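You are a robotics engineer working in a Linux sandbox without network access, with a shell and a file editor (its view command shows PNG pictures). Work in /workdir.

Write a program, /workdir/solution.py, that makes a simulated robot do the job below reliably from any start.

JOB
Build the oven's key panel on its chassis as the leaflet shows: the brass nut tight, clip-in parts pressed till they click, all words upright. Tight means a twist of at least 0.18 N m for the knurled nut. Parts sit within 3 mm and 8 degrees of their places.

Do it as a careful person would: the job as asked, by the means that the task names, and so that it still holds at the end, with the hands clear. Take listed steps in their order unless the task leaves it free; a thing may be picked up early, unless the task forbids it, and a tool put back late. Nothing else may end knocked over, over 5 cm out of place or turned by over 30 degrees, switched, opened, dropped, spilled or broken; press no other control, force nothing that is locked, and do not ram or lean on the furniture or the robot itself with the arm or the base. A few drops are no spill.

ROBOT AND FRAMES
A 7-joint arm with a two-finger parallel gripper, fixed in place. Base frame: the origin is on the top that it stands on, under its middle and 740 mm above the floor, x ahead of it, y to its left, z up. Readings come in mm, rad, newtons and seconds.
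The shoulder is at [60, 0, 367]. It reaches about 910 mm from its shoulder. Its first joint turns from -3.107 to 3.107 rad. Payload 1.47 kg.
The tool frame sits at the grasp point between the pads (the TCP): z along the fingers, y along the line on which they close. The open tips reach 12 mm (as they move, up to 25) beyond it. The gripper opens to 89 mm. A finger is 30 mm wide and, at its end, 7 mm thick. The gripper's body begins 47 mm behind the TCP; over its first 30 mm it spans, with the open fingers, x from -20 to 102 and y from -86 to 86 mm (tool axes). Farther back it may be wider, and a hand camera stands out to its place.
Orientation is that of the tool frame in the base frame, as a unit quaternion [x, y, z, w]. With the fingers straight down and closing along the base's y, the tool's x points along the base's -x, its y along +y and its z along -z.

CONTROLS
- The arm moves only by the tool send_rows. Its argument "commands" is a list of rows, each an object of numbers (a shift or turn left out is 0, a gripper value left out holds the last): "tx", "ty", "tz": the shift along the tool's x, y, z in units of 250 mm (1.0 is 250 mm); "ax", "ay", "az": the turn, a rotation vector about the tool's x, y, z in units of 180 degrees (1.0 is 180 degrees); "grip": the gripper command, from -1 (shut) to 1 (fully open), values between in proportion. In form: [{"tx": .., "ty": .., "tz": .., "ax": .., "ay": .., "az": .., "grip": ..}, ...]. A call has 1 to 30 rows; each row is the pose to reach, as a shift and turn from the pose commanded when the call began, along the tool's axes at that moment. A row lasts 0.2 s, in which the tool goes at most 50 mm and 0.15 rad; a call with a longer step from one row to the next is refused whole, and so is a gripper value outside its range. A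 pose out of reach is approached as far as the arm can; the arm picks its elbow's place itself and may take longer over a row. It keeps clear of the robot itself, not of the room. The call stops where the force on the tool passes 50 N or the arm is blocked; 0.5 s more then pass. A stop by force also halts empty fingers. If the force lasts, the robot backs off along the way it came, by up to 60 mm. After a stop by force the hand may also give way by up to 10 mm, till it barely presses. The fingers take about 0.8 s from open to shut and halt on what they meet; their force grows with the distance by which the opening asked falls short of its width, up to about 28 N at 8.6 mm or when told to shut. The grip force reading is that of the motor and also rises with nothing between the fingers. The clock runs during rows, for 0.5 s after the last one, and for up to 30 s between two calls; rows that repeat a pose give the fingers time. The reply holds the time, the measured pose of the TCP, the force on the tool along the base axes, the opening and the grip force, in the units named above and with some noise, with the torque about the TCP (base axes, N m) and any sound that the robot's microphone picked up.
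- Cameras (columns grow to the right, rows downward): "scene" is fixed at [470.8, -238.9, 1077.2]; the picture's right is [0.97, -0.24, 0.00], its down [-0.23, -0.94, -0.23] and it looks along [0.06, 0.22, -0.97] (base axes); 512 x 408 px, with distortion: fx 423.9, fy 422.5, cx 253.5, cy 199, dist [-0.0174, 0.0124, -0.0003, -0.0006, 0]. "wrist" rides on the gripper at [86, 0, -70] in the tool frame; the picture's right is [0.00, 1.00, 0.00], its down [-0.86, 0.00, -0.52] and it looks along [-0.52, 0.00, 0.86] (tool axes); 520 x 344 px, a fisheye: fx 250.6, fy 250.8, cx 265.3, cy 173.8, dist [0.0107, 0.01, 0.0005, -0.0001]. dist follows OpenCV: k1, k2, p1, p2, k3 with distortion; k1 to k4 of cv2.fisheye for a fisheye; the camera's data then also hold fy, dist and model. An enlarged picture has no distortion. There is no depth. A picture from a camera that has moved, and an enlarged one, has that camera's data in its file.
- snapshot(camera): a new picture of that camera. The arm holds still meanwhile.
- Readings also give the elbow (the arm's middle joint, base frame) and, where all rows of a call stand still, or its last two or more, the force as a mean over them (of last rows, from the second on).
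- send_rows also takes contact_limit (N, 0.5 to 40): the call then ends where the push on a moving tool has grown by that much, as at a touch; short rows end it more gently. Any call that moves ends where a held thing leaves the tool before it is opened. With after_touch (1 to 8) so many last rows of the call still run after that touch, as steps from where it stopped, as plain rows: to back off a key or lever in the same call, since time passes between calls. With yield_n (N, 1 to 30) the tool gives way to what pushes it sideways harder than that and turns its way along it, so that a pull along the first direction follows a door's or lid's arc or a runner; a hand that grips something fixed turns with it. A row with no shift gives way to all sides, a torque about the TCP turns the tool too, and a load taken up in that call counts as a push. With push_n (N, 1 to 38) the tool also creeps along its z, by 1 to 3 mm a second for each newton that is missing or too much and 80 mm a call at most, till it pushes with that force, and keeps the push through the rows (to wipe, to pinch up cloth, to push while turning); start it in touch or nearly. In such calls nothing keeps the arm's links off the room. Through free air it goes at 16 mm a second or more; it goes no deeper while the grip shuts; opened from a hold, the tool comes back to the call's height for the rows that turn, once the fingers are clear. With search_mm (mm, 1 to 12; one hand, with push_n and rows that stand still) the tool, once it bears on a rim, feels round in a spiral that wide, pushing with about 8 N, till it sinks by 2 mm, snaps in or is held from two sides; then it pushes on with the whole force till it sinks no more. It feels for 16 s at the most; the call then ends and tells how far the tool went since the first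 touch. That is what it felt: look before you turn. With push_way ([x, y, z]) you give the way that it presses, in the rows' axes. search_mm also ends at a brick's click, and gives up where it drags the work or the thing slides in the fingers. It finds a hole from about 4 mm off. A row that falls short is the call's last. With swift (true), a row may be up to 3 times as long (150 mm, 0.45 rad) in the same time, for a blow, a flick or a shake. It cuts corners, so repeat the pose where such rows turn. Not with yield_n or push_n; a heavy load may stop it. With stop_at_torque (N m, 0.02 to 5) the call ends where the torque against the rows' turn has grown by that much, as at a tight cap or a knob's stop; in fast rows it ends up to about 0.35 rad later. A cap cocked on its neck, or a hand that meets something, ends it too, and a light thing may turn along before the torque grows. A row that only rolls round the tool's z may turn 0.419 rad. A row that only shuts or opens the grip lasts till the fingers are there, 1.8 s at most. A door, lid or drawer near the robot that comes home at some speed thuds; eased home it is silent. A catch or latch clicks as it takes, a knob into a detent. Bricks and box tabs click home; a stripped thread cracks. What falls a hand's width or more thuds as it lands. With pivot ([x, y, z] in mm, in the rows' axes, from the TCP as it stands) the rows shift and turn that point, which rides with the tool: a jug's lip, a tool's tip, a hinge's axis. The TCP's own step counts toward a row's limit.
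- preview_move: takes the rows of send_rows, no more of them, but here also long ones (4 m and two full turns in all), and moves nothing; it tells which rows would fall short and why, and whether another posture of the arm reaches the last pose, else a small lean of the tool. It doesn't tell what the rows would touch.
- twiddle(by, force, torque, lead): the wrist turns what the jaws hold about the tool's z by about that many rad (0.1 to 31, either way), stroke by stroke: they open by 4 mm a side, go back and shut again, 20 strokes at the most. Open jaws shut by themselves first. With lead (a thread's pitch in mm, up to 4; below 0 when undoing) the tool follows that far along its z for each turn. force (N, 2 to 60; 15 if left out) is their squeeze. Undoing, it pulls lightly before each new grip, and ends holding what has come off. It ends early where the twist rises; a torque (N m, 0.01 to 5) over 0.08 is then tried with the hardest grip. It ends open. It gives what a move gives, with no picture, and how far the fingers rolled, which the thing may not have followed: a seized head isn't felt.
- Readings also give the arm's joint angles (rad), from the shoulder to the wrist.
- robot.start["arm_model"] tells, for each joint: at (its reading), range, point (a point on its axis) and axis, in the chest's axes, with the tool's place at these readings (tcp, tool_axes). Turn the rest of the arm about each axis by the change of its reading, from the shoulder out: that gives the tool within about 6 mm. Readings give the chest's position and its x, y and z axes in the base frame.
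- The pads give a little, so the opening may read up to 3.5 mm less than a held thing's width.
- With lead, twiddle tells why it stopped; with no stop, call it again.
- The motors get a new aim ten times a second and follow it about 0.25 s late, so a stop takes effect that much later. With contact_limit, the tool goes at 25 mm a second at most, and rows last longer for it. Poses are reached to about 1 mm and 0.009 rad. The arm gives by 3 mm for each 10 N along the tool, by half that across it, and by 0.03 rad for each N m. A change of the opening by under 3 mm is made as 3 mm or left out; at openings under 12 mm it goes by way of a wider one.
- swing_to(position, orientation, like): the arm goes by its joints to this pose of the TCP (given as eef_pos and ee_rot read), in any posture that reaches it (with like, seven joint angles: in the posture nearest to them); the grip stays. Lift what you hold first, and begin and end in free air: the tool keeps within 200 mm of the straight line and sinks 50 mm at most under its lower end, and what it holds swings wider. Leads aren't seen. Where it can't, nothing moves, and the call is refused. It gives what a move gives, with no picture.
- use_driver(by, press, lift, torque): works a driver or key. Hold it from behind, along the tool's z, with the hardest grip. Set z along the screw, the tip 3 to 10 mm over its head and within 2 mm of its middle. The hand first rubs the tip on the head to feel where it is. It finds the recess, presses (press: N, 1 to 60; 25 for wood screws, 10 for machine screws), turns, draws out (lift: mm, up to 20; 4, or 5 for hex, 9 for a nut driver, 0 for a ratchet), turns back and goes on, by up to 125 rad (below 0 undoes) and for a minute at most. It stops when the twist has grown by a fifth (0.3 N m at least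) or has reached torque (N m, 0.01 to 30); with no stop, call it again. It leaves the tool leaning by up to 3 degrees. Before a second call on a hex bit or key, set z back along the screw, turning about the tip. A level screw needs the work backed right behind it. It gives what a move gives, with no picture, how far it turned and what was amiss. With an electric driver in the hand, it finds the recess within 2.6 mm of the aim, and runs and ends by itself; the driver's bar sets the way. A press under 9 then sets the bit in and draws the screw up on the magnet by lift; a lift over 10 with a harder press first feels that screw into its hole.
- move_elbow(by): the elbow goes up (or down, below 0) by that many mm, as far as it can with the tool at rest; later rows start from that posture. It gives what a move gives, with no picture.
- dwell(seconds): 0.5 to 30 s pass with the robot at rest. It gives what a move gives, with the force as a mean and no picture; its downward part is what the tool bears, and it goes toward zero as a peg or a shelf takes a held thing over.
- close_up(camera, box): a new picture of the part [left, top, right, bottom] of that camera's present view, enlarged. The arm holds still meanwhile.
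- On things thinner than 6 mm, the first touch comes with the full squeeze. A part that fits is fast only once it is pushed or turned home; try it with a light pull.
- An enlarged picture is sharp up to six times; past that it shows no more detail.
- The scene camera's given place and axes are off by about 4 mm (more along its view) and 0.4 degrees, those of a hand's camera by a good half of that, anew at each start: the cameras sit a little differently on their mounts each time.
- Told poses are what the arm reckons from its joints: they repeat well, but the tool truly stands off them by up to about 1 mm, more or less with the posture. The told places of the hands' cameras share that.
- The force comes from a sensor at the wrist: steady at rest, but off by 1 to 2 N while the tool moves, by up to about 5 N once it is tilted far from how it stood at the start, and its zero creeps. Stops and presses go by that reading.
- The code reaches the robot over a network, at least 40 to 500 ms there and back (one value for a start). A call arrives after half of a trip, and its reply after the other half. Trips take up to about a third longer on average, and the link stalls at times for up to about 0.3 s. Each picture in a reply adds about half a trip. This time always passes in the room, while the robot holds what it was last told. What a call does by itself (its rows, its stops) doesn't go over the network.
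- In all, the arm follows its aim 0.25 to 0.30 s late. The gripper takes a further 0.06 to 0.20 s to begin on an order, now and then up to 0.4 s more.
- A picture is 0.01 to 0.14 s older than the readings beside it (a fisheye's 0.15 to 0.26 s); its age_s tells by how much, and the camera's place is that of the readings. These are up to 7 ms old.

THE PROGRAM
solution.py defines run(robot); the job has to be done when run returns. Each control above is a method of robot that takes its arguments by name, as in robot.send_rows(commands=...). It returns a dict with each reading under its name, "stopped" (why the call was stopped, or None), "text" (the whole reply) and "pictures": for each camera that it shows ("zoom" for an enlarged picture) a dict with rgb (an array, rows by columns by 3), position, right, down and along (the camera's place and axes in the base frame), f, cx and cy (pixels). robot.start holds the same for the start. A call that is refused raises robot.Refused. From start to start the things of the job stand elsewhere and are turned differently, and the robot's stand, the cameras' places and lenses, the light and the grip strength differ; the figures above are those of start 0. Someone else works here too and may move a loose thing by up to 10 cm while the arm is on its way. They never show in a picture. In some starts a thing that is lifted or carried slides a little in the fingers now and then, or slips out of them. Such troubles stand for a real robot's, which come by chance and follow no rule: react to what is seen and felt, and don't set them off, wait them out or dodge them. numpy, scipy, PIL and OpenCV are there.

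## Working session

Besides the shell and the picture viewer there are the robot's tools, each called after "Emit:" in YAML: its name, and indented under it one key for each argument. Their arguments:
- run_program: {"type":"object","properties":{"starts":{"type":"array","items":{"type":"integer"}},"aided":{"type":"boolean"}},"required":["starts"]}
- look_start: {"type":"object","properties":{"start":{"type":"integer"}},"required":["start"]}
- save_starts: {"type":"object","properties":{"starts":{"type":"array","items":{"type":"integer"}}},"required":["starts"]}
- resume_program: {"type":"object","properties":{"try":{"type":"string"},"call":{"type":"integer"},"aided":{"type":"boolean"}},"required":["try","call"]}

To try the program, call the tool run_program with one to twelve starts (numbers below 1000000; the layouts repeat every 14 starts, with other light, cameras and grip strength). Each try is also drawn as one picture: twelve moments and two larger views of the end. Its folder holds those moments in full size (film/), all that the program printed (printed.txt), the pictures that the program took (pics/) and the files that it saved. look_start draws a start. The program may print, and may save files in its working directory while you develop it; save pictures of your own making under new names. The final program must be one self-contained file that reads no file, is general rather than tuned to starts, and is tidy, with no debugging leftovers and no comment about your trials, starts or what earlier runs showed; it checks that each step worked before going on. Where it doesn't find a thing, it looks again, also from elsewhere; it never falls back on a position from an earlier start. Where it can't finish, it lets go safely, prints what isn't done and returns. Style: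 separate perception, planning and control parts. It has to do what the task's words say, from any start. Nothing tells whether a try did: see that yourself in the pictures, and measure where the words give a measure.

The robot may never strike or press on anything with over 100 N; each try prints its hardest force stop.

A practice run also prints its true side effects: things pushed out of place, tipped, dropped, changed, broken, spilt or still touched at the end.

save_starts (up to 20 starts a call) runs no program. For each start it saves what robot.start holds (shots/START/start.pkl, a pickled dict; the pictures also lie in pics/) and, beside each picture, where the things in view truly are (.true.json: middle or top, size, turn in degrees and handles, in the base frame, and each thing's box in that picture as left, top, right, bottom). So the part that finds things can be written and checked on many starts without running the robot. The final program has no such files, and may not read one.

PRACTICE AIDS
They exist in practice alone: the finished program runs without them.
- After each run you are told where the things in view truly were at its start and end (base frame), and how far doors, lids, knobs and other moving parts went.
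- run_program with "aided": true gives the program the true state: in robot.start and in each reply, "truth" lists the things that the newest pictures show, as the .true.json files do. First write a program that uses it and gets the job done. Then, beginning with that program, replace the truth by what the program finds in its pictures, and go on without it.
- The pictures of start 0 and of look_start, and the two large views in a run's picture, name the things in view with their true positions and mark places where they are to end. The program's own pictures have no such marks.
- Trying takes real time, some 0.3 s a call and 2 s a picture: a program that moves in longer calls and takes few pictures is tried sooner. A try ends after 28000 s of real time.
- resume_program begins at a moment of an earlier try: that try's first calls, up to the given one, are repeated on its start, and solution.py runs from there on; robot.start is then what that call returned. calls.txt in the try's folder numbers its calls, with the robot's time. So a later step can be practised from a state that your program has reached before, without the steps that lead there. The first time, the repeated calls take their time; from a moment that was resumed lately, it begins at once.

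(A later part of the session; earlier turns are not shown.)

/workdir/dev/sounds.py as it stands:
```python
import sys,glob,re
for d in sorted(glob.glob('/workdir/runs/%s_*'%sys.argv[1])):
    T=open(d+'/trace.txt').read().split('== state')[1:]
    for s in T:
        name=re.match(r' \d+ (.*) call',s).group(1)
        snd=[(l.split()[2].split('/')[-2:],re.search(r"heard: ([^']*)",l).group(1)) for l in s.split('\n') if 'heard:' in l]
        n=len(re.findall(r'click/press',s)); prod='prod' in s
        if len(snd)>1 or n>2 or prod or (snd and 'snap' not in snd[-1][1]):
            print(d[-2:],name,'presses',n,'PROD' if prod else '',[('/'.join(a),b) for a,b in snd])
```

Emit:
run_program:
  starts: [93,95,96,97,98,99,100,101,102,103,104,108]

```text
start 93: the program ran to its end; ended at 1347 s after 590 calls; force stops 0; side effects: none; picture: runs/033_start93/film.png
truly, at the start (base frame, mm): scale ring middle [742.0, 180.0, 4.0], turned 160.0 degrees; coil spring middle [214.0, 212.0, 7.0], turned -117.0 degrees; coil spring middle [294.0, 61.0, 7.0], turned 71.0 degrees; display board middle [380.0, 216.0, 8.0], turned -18.0 degrees; display cover middle [242.0, 291.0, 10.0], turned 14.0 degrees; switch board middle [413.0, 124.0, 6.0], turned 55.0 degrees; key frame middle [285.0, 162.0, 9.0], turned -99.0 degrees; thaw key cap middle [774.0, -23.0, 8.0], turned 48.0 degrees; power key cap middle [436.0, -42.0, 8.0], turned -42.0 degrees; timer key cap middle [568.0, -47.0, 8.0], turned -71.0 degrees; minus key cap middle [813.0, 27.0, 8.0], turned 88.0 degrees; plate key cap middle [772.0, 301.0, 8.0], turned 168.0 degrees; plus key cap middle [726.0, -9.0, 8.0], turned -169.0 degrees; round beeper middle [489.0, 269.0, 7.0], turned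 169.0 degrees; knurled nut middle [821.0, 167.0, 5.0], turned -43.0 degrees; timer knob middle [741.0, 55.0, 11.0], turned -76.0 degrees
truly, at the end (base frame, mm): scale ring middle [550.0, 73.0, 28.0], turned 145.0 degrees; display cover middle [550.0, 215.0, 34.0], turned 0.0 degrees; key frame middle [550.0, 147.0, 33.0], turned 180.0 degrees; thaw key cap middle [524.0, 161.0, 44.0], turned 0.0 degrees; power key cap middle [550.0, 162.0, 44.0], turned 0.0 degrees; timer key cap middle [576.0, 162.0, 44.0], turned 0.0 degrees; minus key cap middle [524.0, 132.0, 44.0], turned 180.0 degrees; plate key cap middle [550.0, 133.0, 44.0], turned 180.0 degrees; plus key cap middle [576.0, 132.0, 44.0], turned 0.0 degrees; round beeper middle [516.0, 99.0, 31.0], turned -143.0 degrees; timer knob middle [550.0, 73.0, 43.0], turned -47.0 degrees; stop key cap middle [525.0, 32.0, 33.0], turned 0.0 degrees; start key cap middle [575.0, 32.0, 33.0], turned 0.0 degrees; open button middle [550.0, -1.0, 33.0], turned 0.0 degrees; leaflet middle [526.0, 444.0, 133.0], turned -2.0 degrees
beeper: it is not where it was seen
knurled nut: it slipped out of the fingers
black cap: it slipped out of the fingers
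START key: it slipped out of the fingers
The key panel is built.

start 95: the program ran to its end; ended at 1343 s after 685 calls; force stops 0; side effects: none; picture: runs/033_start95/film.png
truly, at the start (base frame, mm): scale ring middle [853.0, -190.0, 4.0], turned 0.0 degrees; coil spring middle [224.0, -150.0, 7.0], turned -128.0 degrees; coil spring middle [189.0, -288.0, 7.0], turned 120.0 degrees; display board middle [91.0, -253.0, 8.0], turned -109.0 degrees; display cover middle [272.0, -92.0, 10.0], turned -171.0 degrees; switch board middle [418.0, -373.0, 6.0], turned 82.0 degrees; key frame middle [267.0, -211.0, 9.0], turned -175.0 degrees; thaw key cap middle [784.0, -299.0, 8.0], turned -22.0 degrees; power key cap middle [700.0, -266.0, 8.0], turned -84.0 degrees; timer key cap middle [469.0, -24.0, 8.0], turned -151.0 degrees; minus key cap middle [664.0, -53.0, 8.0], turned 83.0 degrees; plate key cap middle [529.0, -132.0, 8.0], turned 89.0 degrees; plus key cap middle [703.0, -159.0, 8.0], turned -92.0 degrees; round beeper middle [672.0, -329.0, 7.0], turned 57.0 degrees; knurled nut middle [791.0, -248.0, 5.0], turned -97.0 degrees; timer knob middle [584.0, -163.0, 11.0], turned -135.0 degrees
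truly, at the end (base frame, mm): scale ring middle [450.0, -227.0, 28.0], turned -14.0 degrees; display cover middle [450.0, -85.0, 34.0], turned -180.0 degrees; key frame middle [450.0, -153.0, 33.0], turned 0.0 degrees; thaw key cap middle [424.0, -138.0, 44.0], turned 0.0 degrees; power key cap middle [450.0, -138.0, 44.0], turned 0.0 degrees; timer key cap middle [476.0, -138.0, 44.0], turned 180.0 degrees; minus key cap middle [424.0, -167.0, 44.0], turned 180.0 degrees; plate key cap middle [450.0, -167.0, 44.0], turned 180.0 degrees; plus key cap middle [476.0, -168.0, 44.0], turned -180.0 degrees; round beeper middle [416.0, -201.0, 31.0], turned 72.0 degrees; timer knob middle [450.0, -227.0, 43.0], turned -121.0 degrees; stop key cap middle [425.0, -268.0, 33.0], turned 0.0 degrees; start key cap middle [475.0, -268.0, 33.0], turned 0.0 degrees; open button middle [450.0, -301.0, 33.0], turned 0.0 degrees; leaflet middle [419.0, 142.0, 133.0], turned 5.0 degrees
right spring: it is not where it was seen
right spring: it slipped out of the fingers
knurled nut: it slipped out of the fingers
knurled nut: it slid in the fingers
key frame: it did not go into its guides
white cap: its print can't be read
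OPEN key: it slipped out of the fingers
The key panel is built.

start 96: the program ran to its end; ended at 941 s after 480 calls; force stops 0; side effects: none; picture: runs/033_start96/film.png
truly, at the start (base frame, mm): scale ring middle [867.0, 112.0, 4.0], turned -121.0 degrees; coil spring middle [259.0, 270.0, 7.0], turned 33.0 degrees; coil spring middle [515.0, -55.0, 7.0], turned -174.0 degrees; display board middle [247.0, 66.0, 8.0], turned -57.0 degrees; display cover middle [354.0, 256.0, 10.0], turned -38.0 degrees; switch board middle [353.0, 66.0, 6.0], turned 177.0 degrees; key frame middle [211.0, -45.0, 9.0], turned -77.0 degrees; thaw key cap middle [639.0, 165.0, 8.0], turned 132.0 degrees; power key cap middle [599.0, 33.0, 8.0], turned 15.0 degrees; timer key cap middle [607.0, -73.0, 8.0], turned -173.0 degrees; minus key cap middle [656.0, 293.0, 8.0], turned 173.0 degrees; plate key cap middle [750.0, 290.0, 8.0], turned -132.0 degrees; plus key cap middle [687.0, -46.0, 8.0], turned 52.0 degrees; round beeper middle [151.0, 29.0, 7.0], turned -157.0 degrees; knurled nut middle [689.0, 33.0, 5.0], turned 12.0 degrees; timer knob middle [716.0, 147.0, 11.0], turned -171.0 degrees
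truly, at the end (base frame, mm): scale ring middle [500.0, 73.0, 28.0], turned -159.0 degrees; display cover middle [500.0, 215.0, 34.0], turned 0.0 degrees; key frame middle [500.0, 147.0, 33.0], turned -180.0 degrees; thaw key cap middle [474.0, 162.0, 44.0], turned 180.0 degrees; power key cap middle [500.0, 162.0, 44.0], turned 0.0 degrees; timer key cap middle [526.0, 162.0, 44.0], turned -180.0 degrees; minus key cap middle [474.0, 133.0, 44.0], turned 180.0 degrees; plate key cap middle [500.0, 133.0, 44.0], turned -180.0 degrees; plus key cap middle [526.0, 133.0, 44.0], turned 0.0 degrees; round beeper middle [466.0, 99.0, 31.0], turned 23.0 degrees; timer knob middle [500.0, 73.0, 43.0], turned 113.0 degrees; stop key cap middle [475.0, 32.0, 33.0], turned 0.0 degrees; start key cap middle [525.0, 32.0, 33.0], turned 0.0 degrees; open button middle [500.0, -1.0, 33.0], turned 0.0 degrees; leaflet middle [507.0, 453.0, 133.0], turned -4.0 degrees
scale ring: it is not where it was seen
The key panel is built.

start 97: the program ran to its end; ended at 1105 s after 493 calls; force stops 0; side effects: none; picture: runs/033_start97/film.png
truly, at the start (base frame, mm): scale ring middle [701.0, -116.0, 4.0], turned 91.0 degrees; coil spring middle [181.0, 13.0, 7.0], turned -69.0 degrees; coil spring middle [432.0, 59.0, 7.0], turned 102.0 degrees; display board middle [392.0, 186.0, 8.0], turned 48.0 degrees; display cover middle [250.0, 232.0, 10.0], turned 34.0 degrees; switch board middle [516.0, -122.0, 6.0], turned -152.0 degrees; key frame middle [325.0, 95.0, 9.0], turned -10.0 degrees; thaw key cap middle [657.0, 133.0, 8.0], turned -175.0 degrees; power key cap middle [742.0, 180.0, 8.0], turned 87.0 degrees; timer key cap middle [726.0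, 9.0, 8.0], turned -152.0 degrees; minus key cap middle [878.0, 32.0, 8.0], turned -31.0 degrees; plate key cap middle [811.0, 33.0, 8.0], turned -106.0 degrees; plus key cap middle [738.0, -31.0, 8.0], turned -15.0 degrees; round beeper middle [647.0, 50.0, 7.0], turned 60.0 degrees; knurled nut middle [843.0, 179.0, 5.0], turned -66.0 degrees; timer knob middle [660.0, -23.0, 11.0], turned -78.0 degrees
truly, at the end (base frame, mm): scale ring middle [550.0, 23.0, 28.0], turned 30.0 degrees; display cover middle [550.0, 165.0, 34.0], turned 0.0 degrees; key frame middle [550.0, 97.0, 33.0], turned 0.0 degrees; thaw key cap middle [524.0, 112.0, 44.0], turned 180.0 degrees; power key cap middle [550.0, 112.0, 44.0], turned 0.0 degrees; timer key cap middle [576.0, 112.0, 44.0], turned 180.0 degrees; minus key cap middle [524.0, 83.0, 44.0], turned 0.0 degrees; plate key cap middle [550.0, 83.0, 44.0], turned 0.0 degrees; plus key cap middle [576.0, 83.0, 44.0], turned 180.0 degrees; round beeper middle [516.0, 49.0, 31.0], turned 60.0 degrees; timer knob middle [550.0, 23.0, 43.0], turned -107.0 degrees; stop key cap middle [525.0, -18.0, 33.0], turned 0.0 degrees; start key cap middle [575.0, -18.0, 33.0], turned 0.0 degrees; open button middle [550.0, -51.0, 33.0], turned 0.0 degrees; leaflet middle [555.0, 387.0, 133.0], turned 1.0 degrees
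black cap: it is not where it was seen
The key panel is built.

start 98: the program ran to its end; ended at 847 s after 467 calls; force stops 0; side effects: none; picture: runs/033_start98/film.png
truly, at the start (base frame, mm): scale ring middle [666.0, -140.0, 4.0], turned -133.0 degrees; coil spring middle [357.0, 104.0, 7.0], turned -128.0 degrees; coil spring middle [382.0, -185.0, 7.0], turned 143.0 degrees; display board middle [437.0, 72.0, 8.0], turned 54.0 degrees; display cover middle [278.0, 84.0, 10.0], turned 118.0 degrees; switch board middle [224.0, -107.0, 6.0], turned 50.0 degrees; key frame middle [359.0, -79.0, 9.0], turned 104.0 degrees; thaw key cap middle [649.0, -8.0, 8.0], turned -150.0 degrees; power key cap middle [627.0, 183.0, 8.0], turned 52.0 degrees; timer key cap middle [784.0, 49.0, 8.0], turned -6.0 degrees; minus key cap middle [717.0, 50.0, 8.0], turned 141.0 degrees; plate key cap middle [437.0, -48.0, 8.0], turned -118.0 degrees; plus key cap middle [471.0, -68.0, 8.0], turned -94.0 degrees; round beeper middle [465.0, 4.0, 7.0], turned -56.0 degrees; knurled nut middle [774.0, -69.0, 5.0], turned -44.0 degrees; timer knob middle [748.0, 166.0, 11.0], turned -39.0 degrees
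truly, at the end (base frame, mm): scale ring middle [550.0, -27.0, 28.0], turned 137.0 degrees; display cover middle [550.0, 115.0, 34.0], turned -180.0 degrees; key frame middle [550.0, 47.0, 33.0], turned 180.0 degrees; thaw key cap middle [524.0, 61.0, 44.0], turned -180.0 degrees; power key cap middle [550.0, 62.0, 44.0], turned 180.0 degrees; timer key cap middle [576.0, 61.0, 44.0], turned 0.0 degrees; minus key cap middle [524.0, 33.0, 44.0], turned -180.0 degrees; plate key cap middle [550.0, 32.0, 44.0], turned -180.0 degrees; plus key cap middle [576.0, 32.0, 44.0], turned -180.0 degrees; round beeper middle [516.0, -1.0, 31.0], turned -56.0 degrees; timer knob middle [550.0, -27.0, 43.0], turned 6.0 degrees; stop key cap middle [525.0, -68.0, 33.0], turned 0.0 degrees; start key cap middle [575.0, -68.0, 33.0], turned 0.0 degrees; open button middle [550.0, -101.0, 33.0], turned 0.0 degrees; leaflet middle [510.0, 319.0, 133.0], turned 2.0 degrees
The key panel is built.

start 99: the program ran to its end; ended at 931 s after 491 calls; force stops 0; side effects: none; picture: runs/033_start99/film.png
truly, at the start (base frame, mm): scale ring middle [690.0, 50.0, 4.0], turned -49.0 degrees; coil spring middle [497.0, -34.0, 7.0], turned 55.0 degrees; coil spring middle [358.0, 26.0, 7.0], turned 109.0 degrees; display board middle [350.0, 145.0, 8.0], turned -58.0 degrees; display cover middle [148.0, 371.0, 10.0], turned 85.0 degrees; switch board middle [185.0, 196.0, 6.0], turned -120.0 degrees; key frame middle [261.0, 29.0, 9.0], turned -175.0 degrees; thaw key cap middle [630.0, 275.0, 8.0], turned 90.0 degrees; power key cap middle [412.0, -74.0, 8.0], turned -112.0 degrees; timer key cap middle [599.0, 107.0, 8.0], turned -108.0 degrees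; minus key cap middle [688.0, -18.0, 8.0], turned 156.0 degrees; plate key cap middle [539.0, 98.0, 8.0], turned -33.0 degrees; plus key cap middle [740.0, 288.0, 8.0], turned -169.0 degrees; round beeper middle [248.0, 175.0, 7.0], turned -82.0 degrees; knurled nut middle [788.0, 257.0, 5.0], turned 88.0 degrees; timer knob middle [783.0, 73.0, 11.0], turned 60.0 degrees
truly, at the end (base frame, mm): scale ring middle [450.0, 73.0, 28.0], turned -138.0 degrees; display cover middle [450.0, 215.0, 34.0], turned 0.0 degrees; key frame middle [450.0, 147.0, 33.0], turned 180.0 degrees; thaw key cap middle [424.0, 162.0, 44.0], turned -180.0 degrees; power key cap middle [450.0, 162.0, 44.0], turned 0.0 degrees; timer key cap middle [476.0, 162.0, 44.0], turned 0.0 degrees; minus key cap middle [424.0, 133.0, 44.0], turned -180.0 degrees; plate key cap middle [450.0, 133.0, 44.0], turned 0.0 degrees; plus key cap middle [476.0, 133.0, 44.0], turned -180.0 degrees; round beeper middle [416.0, 99.0, 31.0], turned -127.0 degrees; timer knob middle [450.0, 73.0, 43.0], turned 45.0 degrees; stop key cap middle [425.0, 32.0, 33.0], turned 0.0 degrees; start key cap middle [475.0, 32.0, 33.0], turned 0.0 degrees; open button middle [450.0, -1.0, 33.0], turned 0.0 degrees; leaflet middle [465.0, 432.0, 133.0], turned -3.0 degrees
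The key panel is built.

start 100: the program ran to its end; ended at 1089 s after 564 calls; force stops 0; side effects: none; picture: runs/033_start100/film.png
truly, at the start (base frame, mm): scale ring middle [778.0, 80.0, 4.0], turned -127.0 degrees; coil spring middle [265.0, -105.0, 7.0], turned -132.0 degrees; display board middle [482.0, 227.0, 8.0], turned 178.0 degrees; display cover middle [286.0, 65.0, 10.0], turned 6.0 degrees; switch board middle [240.0, 167.0, 6.0], turned 166.0 degrees; key frame middle [192.0, -24.0, 9.0], turned 30.0 degrees; thaw key cap middle [611.0, 153.0, 8.0], turned -15.0 degrees; power key cap middle [351.0, 142.0, 8.0], turned -144.0 degrees; timer key cap middle [637.0, -87.0, 8.0], turned 142.0 degrees; minus key cap middle [621.0, 23.0, 8.0], turned 112.0 degrees; plate key cap middle [760.0, 190.0, 8.0], turned 144.0 degrees; plus key cap middle [583.0, 71.0, 8.0], turned 140.0 degrees; round beeper middle [423.0, 17.0, 7.0], turned -10.0 degrees; knurled nut middle [772.0, -70.0, 5.0], turned 146.0 degrees; timer knob middle [678.0, 232.0, 11.0], turned 163.0 degrees; stop key cap middle [875.0, -27.0, 9.0], turned -74.0 degrees
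truly, at the end (base frame, mm): scale ring middle [500.0, 23.0, 28.0], turned -172.0 degrees; display cover middle [500.0, 165.0, 34.0], turned 0.0 degrees; key frame middle [500.0, 97.0, 33.0], turned -180.0 degrees; thaw key cap middle [474.0, 112.0, 44.0], turned 0.0 degrees; power key cap middle [500.0, 112.0, 44.0], turned -180.0 degrees; timer key cap middle [526.0, 112.0, 44.0], turned 180.0 degrees; minus key cap middle [474.0, 83.0, 44.0], turned 180.0 degrees; plate key cap middle [500.0, 83.0, 44.0], turned -180.0 degrees; plus key cap middle [526.0, 83.0, 44.0], turned -180.0 degrees; round beeper middle [466.0, 49.0, 31.0], turned -26.0 degrees; timer knob middle [500.0, 23.0, 43.0], turned -1.0 degrees; stop key cap middle [475.0, -18.0, 33.0], turned 0.0 degrees; start key cap middle [525.0, -18.0, 33.0], turned 0.0 degrees; open button middle [500.0, -51.0, 33.0], turned 0.0 degrees; leaflet middle [453.0, 404.0, 133.0], turned 2.0 degrees
display board: its print can't be read
right spring: it is not seen on its place
timer knob: it slipped out of the fingers
The key panel is built.

start 101: the program ran to its end; ended at 984 s after 506 calls; force stops 0; side effects: none; picture: runs/033_start101/film.png
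truly, at the start (base frame, mm): scale ring middle [636.0, 56.0, 4.0], turned -14.0 degrees; coil spring middle [330.0, 130.0, 7.0], turned -94.0 degrees; coil spring middle [528.0, 102.0, 7.0], turned -89.0 degrees; display board middle [167.0, -26.0, 8.0], turned -180.0 degrees; display cover middle [157.0, 258.0, 10.0], turned -77.0 degrees; switch board middle [162.0, 120.0, 6.0], turned -134.0 degrees; key frame middle [277.0, 253.0, 9.0], turned -63.0 degrees; thaw key cap middle [352.0, 198.0, 8.0], turned 34.0 degrees; power key cap middle [735.0, 52.0, 8.0], turned 42.0 degrees; timer key cap middle [605.0, 211.0, 8.0], turned -92.0 degrees; minus key cap middle [681.0, 183.0, 8.0], turned 17.0 degrees; plate key cap middle [438.0, 308.0, 8.0], turned -106.0 degrees; plus key cap middle [747.0, 160.0, 8.0], turned 15.0 degrees; round beeper middle [234.0, -45.0, 7.0], turned -156.0 degrees; knurled nut middle [754.0, 274.0, 5.0], turned -170.0 degrees; timer knob middle [574.0, -55.0, 11.0], turned -117.0 degrees
truly, at the end (base frame, mm): scale ring middle [450.0, 73.0, 28.0], turned -42.0 degrees; display cover middle [450.0, 215.0, 34.0], turned 180.0 degrees; key frame middle [450.0, 147.0, 33.0], turned 0.0 degrees; thaw key cap middle [424.0, 162.0, 44.0], turned 0.0 degrees; power key cap middle [450.0, 161.0, 44.0], turned 0.0 degrees; timer key cap middle [476.0, 162.0, 44.0], turned 180.0 degrees; minus key cap middle [424.0, 133.0, 44.0], turned 0.0 degrees; plate key cap middle [450.0, 133.0, 44.0], turned 0.0 degrees; plus key cap middle [476.0, 132.0, 44.0], turned 0.0 degrees; round beeper middle [416.0, 99.0, 31.0], turned -171.0 degrees; timer knob middle [450.0, 73.0, 43.0], turned -86.0 degrees; stop key cap middle [425.0, 32.0,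 33.0], turned 0.0 degrees; start key cap middle [475.0, 32.0, 33.0], turned 0.0 degrees; open button middle [450.0, -1.0, 33.0], turned 0.0 degrees; leaflet middle [441.0, 453.0, 133.0], turned -1.0 degrees
display board: the jaws did not get it
left spring: it slid in the fingers
The key panel is built.

start 102: the program ran to its end; ended at 967 s after 478 calls; force stops 0; side effects: none; picture: runs/033_start102/film.png
truly, at the start (base frame, mm): scale ring middle [305.0, -63.0, 4.0], turned -76.0 degrees; coil spring middle [408.0, 120.0, 7.0], turned 35.0 degrees; coil spring middle [277.0, -158.0, 7.0], turned -96.0 degrees; display board middle [323.0, 122.0, 8.0], turned -83.0 degrees; display cover middle [375.0, 16.0, 10.0], turned 179.0 degrees; switch board middle [177.0, 184.0, 6.0], turned -130.0 degrees; key frame middle [220.0, 39.0, 9.0], turned 97.0 degrees; thaw key cap middle [771.0, 2.0, 8.0], turned 77.0 degrees; power key cap middle [772.0, 57.0, 8.0], turned -110.0 degrees; timer key cap middle [847.0, 3.0, 8.0], turned -72.0 degrees; minus key cap middle [741.0, 163.0, 8.0], turned -131.0 degrees; plate key cap middle [800.0, -138.0, 8.0], turned -73.0 degrees; plus key cap middle [673.0, -152.0, 8.0], turned -141.0 degrees; round beeper middle [599.0, -62.0, 7.0], turned -109.0 degrees; knurled nut middle [583.0, 196.0, 5.0], turned -146.0 degrees; timer knob middle [680.0, -38.0, 11.0], turned 68.0 degrees
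truly, at the end (base frame, mm): scale ring middle [500.0, -27.0, 28.0], turned -151.0 degrees; display cover middle [500.0, 115.0, 34.0], turned -180.0 degrees; key frame middle [500.0, 47.0, 33.0], turned 180.0 degrees; thaw key cap middle [474.0, 62.0, 44.0], turned 180.0 degrees; power key cap middle [500.0, 62.0, 44.0], turned 0.0 degrees; timer key cap middle [526.0, 62.0, 44.0], turned -180.0 degrees; minus key cap middle [474.0, 33.0, 44.0], turned -180.0 degrees; plate key cap middle [500.0, 33.0, 44.0], turned 180.0 degrees; plus key cap middle [526.0, 33.0, 44.0], turned 180.0 degrees; round beeper middle [466.0, -1.0, 31.0], turned -140.0 degrees; timer knob middle [500.0, -27.0, 43.0], turned 113.0 degrees; stop key cap middle [475.0, -68.0, 33.0], turned 0.0 degrees; start key cap middle [525.0, -68.0, 33.0], turned 0.0 degrees; open button middle [500.0, -101.0, 33.0], turned 0.0 degrees; leaflet middle [510.0, 341.0, 133.0], turned -1.0 degrees
The key panel is built.

start 103: the program ran to its end; ended at 1042 s after 532 calls; force stops 0; side effects: none; picture: runs/033_start103/film.png
truly, at the start (base frame, mm): scale ring middle [748.0, -48.0, 4.0], turned 136.0 degrees; coil spring middle [157.0, -139.0, 7.0], turned -148.0 degrees; coil spring middle [541.0, -79.0, 7.0], turned 174.0 degrees; display board middle [180.0, 237.0, 8.0], turned -34.0 degrees; display cover middle [282.0, 19.0, 10.0], turned -174.0 degrees; switch board middle [252.0, 99.0, 6.0], turned -160.0 degrees; key frame middle [277.0, -87.0, 9.0], turned -127.0 degrees; thaw key cap middle [743.0, 16.0, 8.0], turned 121.0 degrees; power key cap middle [357.0, -132.0, 8.0], turned -145.0 degrees; timer key cap middle [588.0, -6.0, 8.0], turned 32.0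 degrees; minus key cap middle [584.0, -49.0, 8.0], turned 164.0 degrees; plate key cap middle [333.0, 91.0, 8.0], turned -60.0 degrees; plus key cap middle [653.0, 42.0, 8.0], turned 95.0 degrees; round beeper middle [447.0, -183.0, 7.0], turned -2.0 degrees; knurled nut middle [596.0, 96.0, 5.0], turned 144.0 degrees; timer knob middle [841.0, -149.0, 11.0], turned 105.0 degrees
truly, at the end (base frame, mm): scale ring middle [450.0, -27.0, 28.0], turned 16.0 degrees; display cover middle [450.0, 115.0, 34.0], turned 180.0 degrees; key frame middle [450.0, 47.0, 33.0], turned 0.0 degrees; thaw key cap middle [424.0, 62.0, 44.0], turned 180.0 degrees; power key cap middle [450.0, 62.0, 44.0], turned -180.0 degrees; timer key cap middle [476.0, 62.0, 44.0], turned 0.0 degrees; minus key cap middle [424.0, 33.0, 44.0], turned 180.0 degrees; plate key cap middle [450.0, 33.0, 44.0], turned 0.0 degrees; plus key cap middle [476.0, 33.0, 44.0], turned 180.0 degrees; round beeper middle [416.0, -1.0, 31.0], turned 74.0 degrees; timer knob middle [450.0, -27.0, 43.0], turned 90.0 degrees; stop key cap middle [425.0, -68.0, 33.0], turned 0.0 degrees; start key cap middle [475.0, -68.0, 33.0], turned 0.0 degrees; open button middle [450.0, -101.0, 33.0], turned 0.0 degrees; leaflet middle [456.0, 333.0, 133.0], turned 8.0 degrees
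key frame: it is not where it was seen
key frame: the jaws did not get it
The key panel is built.

start 104: the program ran to its end; ended at 1031 s after 496 calls; force stops 0; side effects: none; picture: runs/033_start104/film.png
truly, at the start (base frame, mm): scale ring middle [598.0, -28.0, 4.0], turned 61.0 degrees; coil spring middle [324.0, 43.0, 7.0], turned 176.0 degrees; coil spring middle [173.0, 48.0, 7.0], turned -152.0 degrees; display board middle [457.0, 285.0, 8.0], turned 177.0 degrees; display cover middle [189.0, 179.0, 10.0], turned -135.0 degrees; switch board middle [301.0, 190.0, 6.0], turned 156.0 degrees; key frame middle [312.0, -29.0, 9.0], turned -148.0 degrees; thaw key cap middle [688.0, 110.0, 8.0], turned -44.0 degrees; power key cap middle [804.0, 299.0, 8.0], turned -93.0 degrees; timer key cap middle [599.0, 197.0, 8.0], turned -18.0 degrees; minus key cap middle [707.0, 56.0, 8.0], turned -112.0 degrees; plate key cap middle [804.0, 206.0, 8.0], turned -155.0 degrees; plus key cap middle [760.0, 97.0, 8.0], turned -129.0 degrees; round beeper middle [403.0, -80.0, 7.0], turned -180.0 degrees; knurled nut middle [559.0, 271.0, 5.0], turned 4.0 degrees; timer knob middle [708.0, 200.0, 11.0], turned -31.0 degrees
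truly, at the end (base frame, mm): scale ring middle [500.0, 73.0, 28.0], turned -28.0 degrees; display cover middle [500.0, 215.0, 34.0], turned 180.0 degrees; key frame middle [500.0, 147.0, 33.0], turned -180.0 degrees; thaw key cap middle [474.0, 162.0, 44.0], turned 0.0 degrees; power key cap middle [500.0, 162.0, 44.0], turned 0.0 degrees; timer key cap middle [526.0, 162.0, 44.0], turned 0.0 degrees; minus key cap middle [474.0, 133.0, 44.0], turned -180.0 degrees; plate key cap middle [500.0, 133.0, 44.0], turned -180.0 degrees; plus key cap middle [526.0, 133.0, 44.0], turned 180.0 degrees; round beeper middle [466.0, 99.0, 31.0], turned 103.0 degrees; timer knob middle [500.0, 73.0, 43.0], turned -121.0 degrees; stop key cap middle [475.0, 32.0, 33.0], turned 0.0 degrees; start key cap middle [525.0, 32.0, 33.0], turned 0.0 degrees; open button middle [500.0, -1.0, 33.0], turned 0.0 degrees; leaflet middle [427.0, 419.0, 133.0], turned 1.0 degrees
beeper: it is not where it was seen
purple cap: it slipped out of the fingers
OPEN key: it slid in the fingers
The key panel is built.

start 108: the program ran to its end; ended at 970 s after 498 calls; force stops 0; side effects: none; picture: runs/033_start108/film.png
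truly, at the start (base frame, mm): scale ring middle [598.0, 277.0, 4.0], turned 169.0 degrees; coil spring middle [694.0, 114.0, 7.0], turned -144.0 degrees; display board middle [637.0, 52.0, 8.0], turned 119.0 degrees; display cover middle [893.0, 62.0, 10.0], turned 99.0 degrees; switch board middle [837.0, 214.0, 6.0], turned -106.0 degrees; key frame middle [718.0, 177.0, 9.0], turned 171.0 degrees; thaw key cap middle [219.0, 109.0, 8.0], turned -179.0 degrees; power key cap middle [221.0, 232.0, 8.0], turned -72.0 degrees; timer key cap middle [401.0, 55.0, 8.0], turned -101.0 degrees; minus key cap middle [371.0, 159.0, 8.0], turned 55.0 degrees; plate key cap middle [236.0, 184.0, 8.0], turned -9.0 degrees; plus key cap middle [281.0, 103.0, 8.0], turned -13.0 degrees; round beeper middle [764.0, 95.0, 7.0], turned -163.0 degrees; knurled nut middle [324.0, 241.0, 5.0], turned -59.0 degrees; timer knob middle [150.0, 252.0, 11.0], turned 9.0 degrees; stop key cap middle [298.0, -34.0, 9.0], turned -115.0 degrees
truly, at the end (base frame, mm): scale ring middle [500.0, 177.0, 28.0], turned -71.0 degrees; display cover middle [500.0, 35.0, 34.0], turned 0.0 degrees; key frame middle [500.0, 103.0, 33.0], turned 180.0 degrees; thaw key cap middle [526.0, 88.0, 44.0], turned -180.0 degrees; power key cap middle [500.0, 88.0, 44.0], turned -180.0 degrees; timer key cap middle [474.0, 88.0, 44.0], turned 180.0 degrees; minus key cap middle [526.0, 117.0, 44.0], turned 0.0 degrees; plate key cap middle [500.0, 117.0, 44.0], turned 0.0 degrees; plus key cap middle [474.0, 117.0, 44.0], turned 0.0 degrees; round beeper middle [534.0, 151.0, 31.0], turned -119.0 degrees; timer knob middle [500.0, 177.0, 43.0], turned -51.0 degrees; stop key cap middle [525.0, 218.0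, 33.0], turned 180.0 degrees; start key cap middle [475.0, 218.0, 33.0], turned -180.0 degrees; open button middle [500.0, 251.0, 33.0], turned 180.0 degrees; leaflet middle [622.0, -157.0, 133.0], turned 177.0 degrees
The key panel is built.
```

```bash
cd /workdir; for d in runs/033*; do echo "$d leant $(grep -c leant $d/trace.txt) blocked $(grep -c blocked $d/trace.txt) snap $(grep -c 'heard: .*snap' $d/trace.txt) pop $(grep -c 'heard: .*pop' $d/trace.txt) thud $(grep -c 'heard: .*thud' $d/trace.txt) torque $(grep -c 'rose to the torque' $d/trace.txt) none $(grep -c 'carry None' $d/trace.txt)"; done; grep -h "heard:" runs/033*/trace.txt | grep -o "heard: [a-z, ]*" | sort | uniq -c; python3 dev/sounds.py 033
```

```text
runs/033_start100 leant 0 blocked 0 snap 15 pop 0 thud 0 torque 1 none 0
runs/033_start101 leant 0 blocked 0 snap 15 pop 0 thud 0 torque 1 none 1
runs/033_start102 leant 0 blocked 0 snap 15 pop 0 thud 0 torque 1 none 2
runs/033_start103 leant 0 blocked 0 snap 15 pop 0 thud 0 torque 1 none 3
runs/033_start104 leant 0 blocked 0 snap 15 pop 0 thud 0 torque 1 none 0
runs/033_start108 leant 0 blocked 0 snap 15 pop 0 thud 0 torque 1 none 2
runs/033_start93 leant 0 blocked 0 snap 15 pop 0 thud 0 torque 1 none 0
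runs/033_start95 leant 0 blocked 0 snap 16 pop 1 thud 0 torque 1 none 0
runs/033_start96 leant 0 blocked 0 snap 15 pop 0 thud 0 torque 1 none 2
runs/033_start97 leant 0 blocked 0 snap 15 pop 0 thud 0 torque 1 none 0
runs/033_start98 leant 0 blocked 0 snap 15 pop 0 thud 0 torque 1 none 0
runs/033_start99 leant 0 blocked 0 snap 15 pop 0 thud 0 torque 1 none 1
      1 heard: pop
    181 heard: snap
00 display cover presses 3  [('click/press', 'snap')]
01 display cover presses 3  [('click/press', 'snap')]
02 display cover presses 3  [('click/press', 'snap')]
03 display cover presses 3  [('click/press', 'snap')]
04 display cover presses 3  [('click/press', 'snap')]
08 display cover presses 3  [('click/press', 'snap')]
93 display cover presses 3  [('click/press', 'snap')]
95 key frame presses 4 PROD [('enter/press', 'snap'), ('insert/enter', 'pop'), ('click/press', 'snap')]
95 display cover presses 3  [('click/press', 'snap')]
96 display cover presses 3  [('click/press', 'snap')]
97 display cover presses 3  [('click/press', 'snap')]
98 display cover presses 3  [('click/press', 'snap')]
99 display cover presses 3  [('click/press', 'snap')]
```

```bash
cd /workdir && grep -n "key frame: it did not go" -B62 -A14 runs/033_start95/trace.txt | cut -c1-200
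```

```text
452-  >> press 7 [ 0.44 -0.16  4.98] [-0.9 -1.3  8.4] ['snap']
453-331 send_rows enter/press t=743.8 p=[449.4, -152.9, 56.1] F=[3.0, -1.1, 0.4] T=[0.08, -0.36, -0.01] o=58.1 g=27 
454-  >> press 7 [ 0.2  -0.35  4.58] [ 2.7 -0.5  1.1] ['snap']
455-332 send_rows enter/press t=745.3 p=[449.5, -152.9, 56.1] F=[-2.1, -1.3, 0.8] T=[0.21, -0.51, 0.06] o=58.1 g=28 
456-  >> press 0 [ 0.19 -0.35  4.58] [-2.4 -0.7  1.5] ['snap']
457-333 send_rows insert/enter t=746.6 p=[448.3, -152.0, 67.3] F=[-0.2, -0.5, -0.5] T=[0.1, -0.04, 0.0] o=58.1 g=28 ['heard: pop']
458-334 send_rows enter/feel t=748.9 p=[449.4, -152.9, 57.1] F=[-0.1, -0.8, 0.2] T=[0.0, -0.02, 0.02] o=58.1 g=28 STOP 
459-  >> touch [-0.13 -0.24  5.58] [ 0.1 -0.3  0.7] ['snap', 'pop']
460-335 send_rows enter/press t=750.4 p=[449.0, -152.7, 56.8] F=[2.1, -1.1, 5.6] T=[0.04, 0.0, -0.03] o=58.1 g=28 
461-  >> press 7 [-0.25 -0.21  5.28] [ 2.3 -0.6  6.1] ['snap', 'pop']
462-336 send_rows enter/press t=752.1 p=[449.7, -152.8, 57.0] F=[-1.7, -0.3, 0.6] T=[0.01, 0.04, 0.01] o=58.1 g=28 
463-  >> press 0 [ 0.28 -0.2   5.48] [-1.5  0.2  1.1] ['snap', 'pop']
464-337 send_rows insert/enter t=753.4 p=[448.9, -150.7, 66.7] F=[0.2, -0.5, -0.7] T=[0.08, 0.01, 0.0] o=58.1 g=28 
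465-338 send_rows enter/feel t=755.5 p=[449.2, -151.3, 59.9] F=[-0.3, -1.5, 0.3] T=[0.01, 0.01, 0.0] o=58.1 g=28 STOP 
466-  >> touch [-0.16  1.14  8.38] [-0.5 -1.   1. ] ['snap', 'pop']
467-339 send_rows enter/press t=757.0 p=[448.5, -151.7, 59.3] F=[1.4, -1.9, 5.3] T=[-0.07, 0.09, 0.05] o=58.1 g=28 
468-  >> press 7 [-0.75  0.63  7.78] [ 1.2 -1.4  6. ] ['snap', 'pop']
469-340 send_rows enter/press t=758.1 p=[448.8, -152.6, 58.5] F=[2.1, -2.3, 2.3] T=[0.07, -0.15, 0.02] o=58.1 g=28 
470-  >> press 7 [-0.29 -0.11  6.99] [ 1.9 -1.8  3. ] ['snap', 'pop']
471-341 send_rows enter/press t=759.7 p=[449.2, -152.7, 57.1] F=[1.1, -1.0, 4.6] T=[0.05, -0.02, -0.01] o=58.1 g=28 
472-  >> press 7 [-0.05 -0.21  5.58] [ 0.9 -0.5  5.3] ['snap', 'pop']
473-342 send_rows enter/press t=760.8 p=[449.2, -152.7, 57.1] F=[1.1, -1.0, 4.6] T=[0.05, -0.02, -0.02] o=58.1 g=28 
474-  >> press 7 [-0.05 -0.21  5.58] [ 0.9 -0.5  5.3] ['snap', 'pop']
475-343 send_rows enter/press t=762.3 p=[449.7, -153.2, 57.3] F=[0.0, -0.4, 0.0] T=[0.08, -0.01, 0.0] o=58.1 g=28 
476-  >> press 0 [ 0.39 -0.65  5.78] [-0.2  0.1  0.7] ['snap', 'pop']
477-344 send_rows insert/enter t=763.5 p=[448.7, -152.5, 66.9] F=[0.2, 0.2, -0.6] T=[-0.01, 0.01, 0.0] o=58.1 g=28 
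478-345 send_rows enter/feel t=765.8 p=[449.4, -152.9, 57.3] F=[-0.1, -0.3, 0.4] T=[0.03, 0.0, 0.0] o=58.1 g=28 STOP 
479-  >> touch [ 0.09 -0.35  5.78] [-0.3 -0.5  1. ] ['snap', 'pop']
480-346 send_rows enter/press t=767.3 p=[449.2, -152.7, 57.2] F=[0.6, -1.0, 5.4] T=[0.06, 0.02, 0.0] o=58.1 g=28 
481-  >> press 7 [-0.05 -0.21  5.68] [ 0.4 -1.2  6. ] ['snap', 'pop']
482-347 send_rows enter/press t=768.9 p=[449.2, -152.9, 57.4] F=[2.6, 0.4, -0.7] T=[0.08, -0.03, 0.01] o=58.1 g=28 
483-  >> press 0 [-0.05 -0.35  5.88] [ 2.4  0.2 -0.1] ['snap', 'pop']
484-348 send_rows insert/enter t=770.2 p=[451.6, -152.6, 67.0] F=[0.7, -0.7, -1.1] T=[0.11, 0.05, 0.0] o=58.1 g=28 
485-349 send_rows enter/feel t=772.2 p=[450.5, -152.8, 58.7] F=[-1.6, -1.0, -1.0] T=[0.06, 0.09, 0.0] o=58.1 g=28 STOP 
486-  >> touch [ 0.81 -0.25  7.17] [-2.3 -0.3  0.1] ['snap', 'pop']
487-350 send_rows enter/press t=773.9 p=[449.6, -152.5, 57.0] F=[-0.1, -2.1, 3.6] T=[0.03, -0.04, 0.01] o=58.1 g=28 
488-  >> press 7 [0.24 0.05 5.48] [-0.8 -1.4  4.7] ['snap', 'pop']
489-351 send_rows enter/press t=775.3 p=[449.5, -152.6, 57.0] F=[0.9, -1.0, 4.8] T=[0.03, -0.05, -0.01] o=58.1 g=28 
490-  >> press 7 [ 0.19 -0.05  5.48] [ 0.2 -0.3  5.9] ['snap', 'pop']
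491-352 send_rows enter/press t=776.8 p=[449.2, -153.3, 57.2] F=[0.7, 0.0, 0.5] T=[0.08, 0.0, 0.01] o=58.1 g=29 
492-  >> press 0 [-0.33 -0.64  5.68] [0.  0.7 1.6] ['snap', 'pop']
493-353 send_rows insert/enter t=778.2 p=[447.9, -151.8, 68.3] F=[0.4, -0.2, -0.9] T=[0.04, 0.04, 0.01] o=58.1 g=28 
494-354 send_rows enter/feel t=780.5 p=[449.1, -152.6, 57.3] F=[1.6, -2.3, 0.1] T=[0.05, -0.05, 0.03] o=58.1 g=28 STOP 
495-  >> touch [-0.15 -0.22  5.78] [ 1.2 -2.1  1. ] ['snap', 'pop']
496-355 send_rows enter/press t=781.8 p=[449.1, -152.6, 57.0] F=[0.7, -0.7, 6.6] T=[0.09, -0.01, -0.01] o=58.1 g=28 
497-  >> press 7 [-0.1  -0.22  5.48] [ 0.3 -0.5  7.5] ['snap', 'pop']
498-356 send_rows enter/press t=783.4 p=[449.2, -153.2, 57.9] F=[-0.1, 0.0, -0.6] T=[0.07, -0.02, -0.01] o=58.1 g=28 
499-  >> press 0 [-0.11 -0.76  6.38] [-0.5  0.2  0.3] ['snap', 'pop']
500-357 send_rows insert/enter t=784.5 p=[448.3, -149.7, 67.5] F=[0.7, -0.4, -0.8] T=[0.07, 0.08, 0.01] o=58.1 g=28 
501-358 send_rows enter/feel t=786.0 p=[448.3, -149.2, 64.1] F=[-0.3, -0.3, 0.0] T=[0.04, -0.02, 0.0] o=58.1 g=28 STOP 
502-  >> touch [-1.12  3.41 12.58] [-1.   0.1  0.8] ['snap', 'pop']
503-359 send_rows enter/press t=787.5 p=[447.6, -149.0, 63.7] F=[1.4, -0.3, 5.0] T=[-0.13, -0.09, 0.02] o=58.1 g=28 
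504-  >> press 7 [-1.65  3.39 12.18] [0.7 0.1 5.8] ['snap', 'pop']
505-360 send_rows enter/press t=789.1 p=[447.4, -149.1, 64.1] F=[-0.5, -0.2, 0.7] T=[0.02, -0.07, 0.0] o=58.1 g=28 
506-  >> press 0 [-1.96  3.51 12.58] [-1.2  0.2  1.5] ['snap', 'pop']
507-361 send_rows insert/enter t=790.2 p=[449.6, -154.2, 67.5] F=[0.3, -0.3, -0.6] T=[0.06, 0.02, 0.0] o=58.1 g=28 
508-362 send_rows enter/feel t=792.4 p=[449.4, -153.4, 57.1] F=[-0.2, 0.0, 0.4] T=[0.09, -0.04, 0.02] o=58.1 g=28 STOP 
509-  >> touch [ 0.04 -0.8   5.58] [-0.5  0.3  1. ] ['snap', 'pop']
510-363 send_rows enter/press t=793.9 p=[449.2, -153.4, 56.8] F=[0.9, 2.4, 6.2] T=[0.09, -0.04, -0.05] o=58.1 g=27 
511-  >> press 7 [-0.11 -0.8   5.28] [0.6 2.7 6.8] ['snap', 'pop']
512-364 send_rows enter/press t=795.5 p=[449.3, -153.4, 57.1] F=[0.1, 0.4, 0.5] T=[0.05, -0.03, 0.02] o=58.1 g=28 
513-  >> press 0 [-0.06 -0.8   5.58] [-0.2  0.7  1.1] ['snap', 'pop']
514:!! key frame: it did not go into its guides
515-365 send_rows persist/withdraw t=797.0 p=[449.9, -152.5, 132.1] F=[0.1, -0.3, -0.7] T=[0.05, 0.0, 0.0] o=58.1 g=28 
516-  carry (24, '222 mm', 'top 105') [-1.18  0.3   0.78  2.42 -0.4   0.54 -0.08]
517-366 send_rows set_down/carry t=804.0 p=[584.3, -307.6, 57.2] F=[0.4, -0.3, -0.7] T=[0.06, 0.05, 0.01] o=58.1 g=28 
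518-367 send_rows set_down/feel t=807.8 p=[585.0, -307.7, 31.9] F=[0.5, -0.6, -0.2] T=[0.05, 0.04, 0.01] o=58.1 g=28 STOP 
519-  >> touch [ 134.46 -155.6   -19.62] [ 0.1 -0.3  0.5] ['snap', 'pop']
520-368 send_rows persist/set_down t=809.2 p=[585.0, -307.7, 31.8] F=[0.2, -0.4, -0.5] T=[0.07, 0.03, 0.01] o=67.5 g=0 
521-369 send_rows persist/set_down t=810.5 p=[584.4, -306.8, 106.4] F=[-0.4, -0.3, -0.3] T=[0.07, -0.07, 0.0] o=67.5 g=0 
522-370 swing_to  travel/swing t=811.7 p=[585.0, -305.8, 102.5] F=[0.3, -0.4, -0.6] T=[0.07, 0.02, 0.01] o=67.5 g=0 
523-371 send_rows persist/take t=813.2 p=[585.0, -306.3, 54.7] F=[0.1, -0.2, -0.5] T=[0.04, 0.0, 0.01] o=67.5 g=0 
524-372 close_up #80 take/sight key frame
525-  sight key frame  q 0.81 True [ 0.16 -1.16] -0.2 at [ 585.11 -307.35    0.  ]
526-grasp key frame direct True cost -4.0 open 68 [-0.53  0.76  0.    1.62 -0.    0.76  2.01]
527-373 send_rows take/close_on t=815.7 p=[585.3, -307.9, 27.6] F=[0.1, -0.6, -0.4] T=[0.1, 0.0, 0.01] o=67.5 g=0 
528-374 send_rows take/close_on t=817.7 p=[585.0, -307.6, 27.1] F=[0.1, -0.4, -0.3] T=[0.09, 0.01, 0.01] o=58.1 g=28 
```

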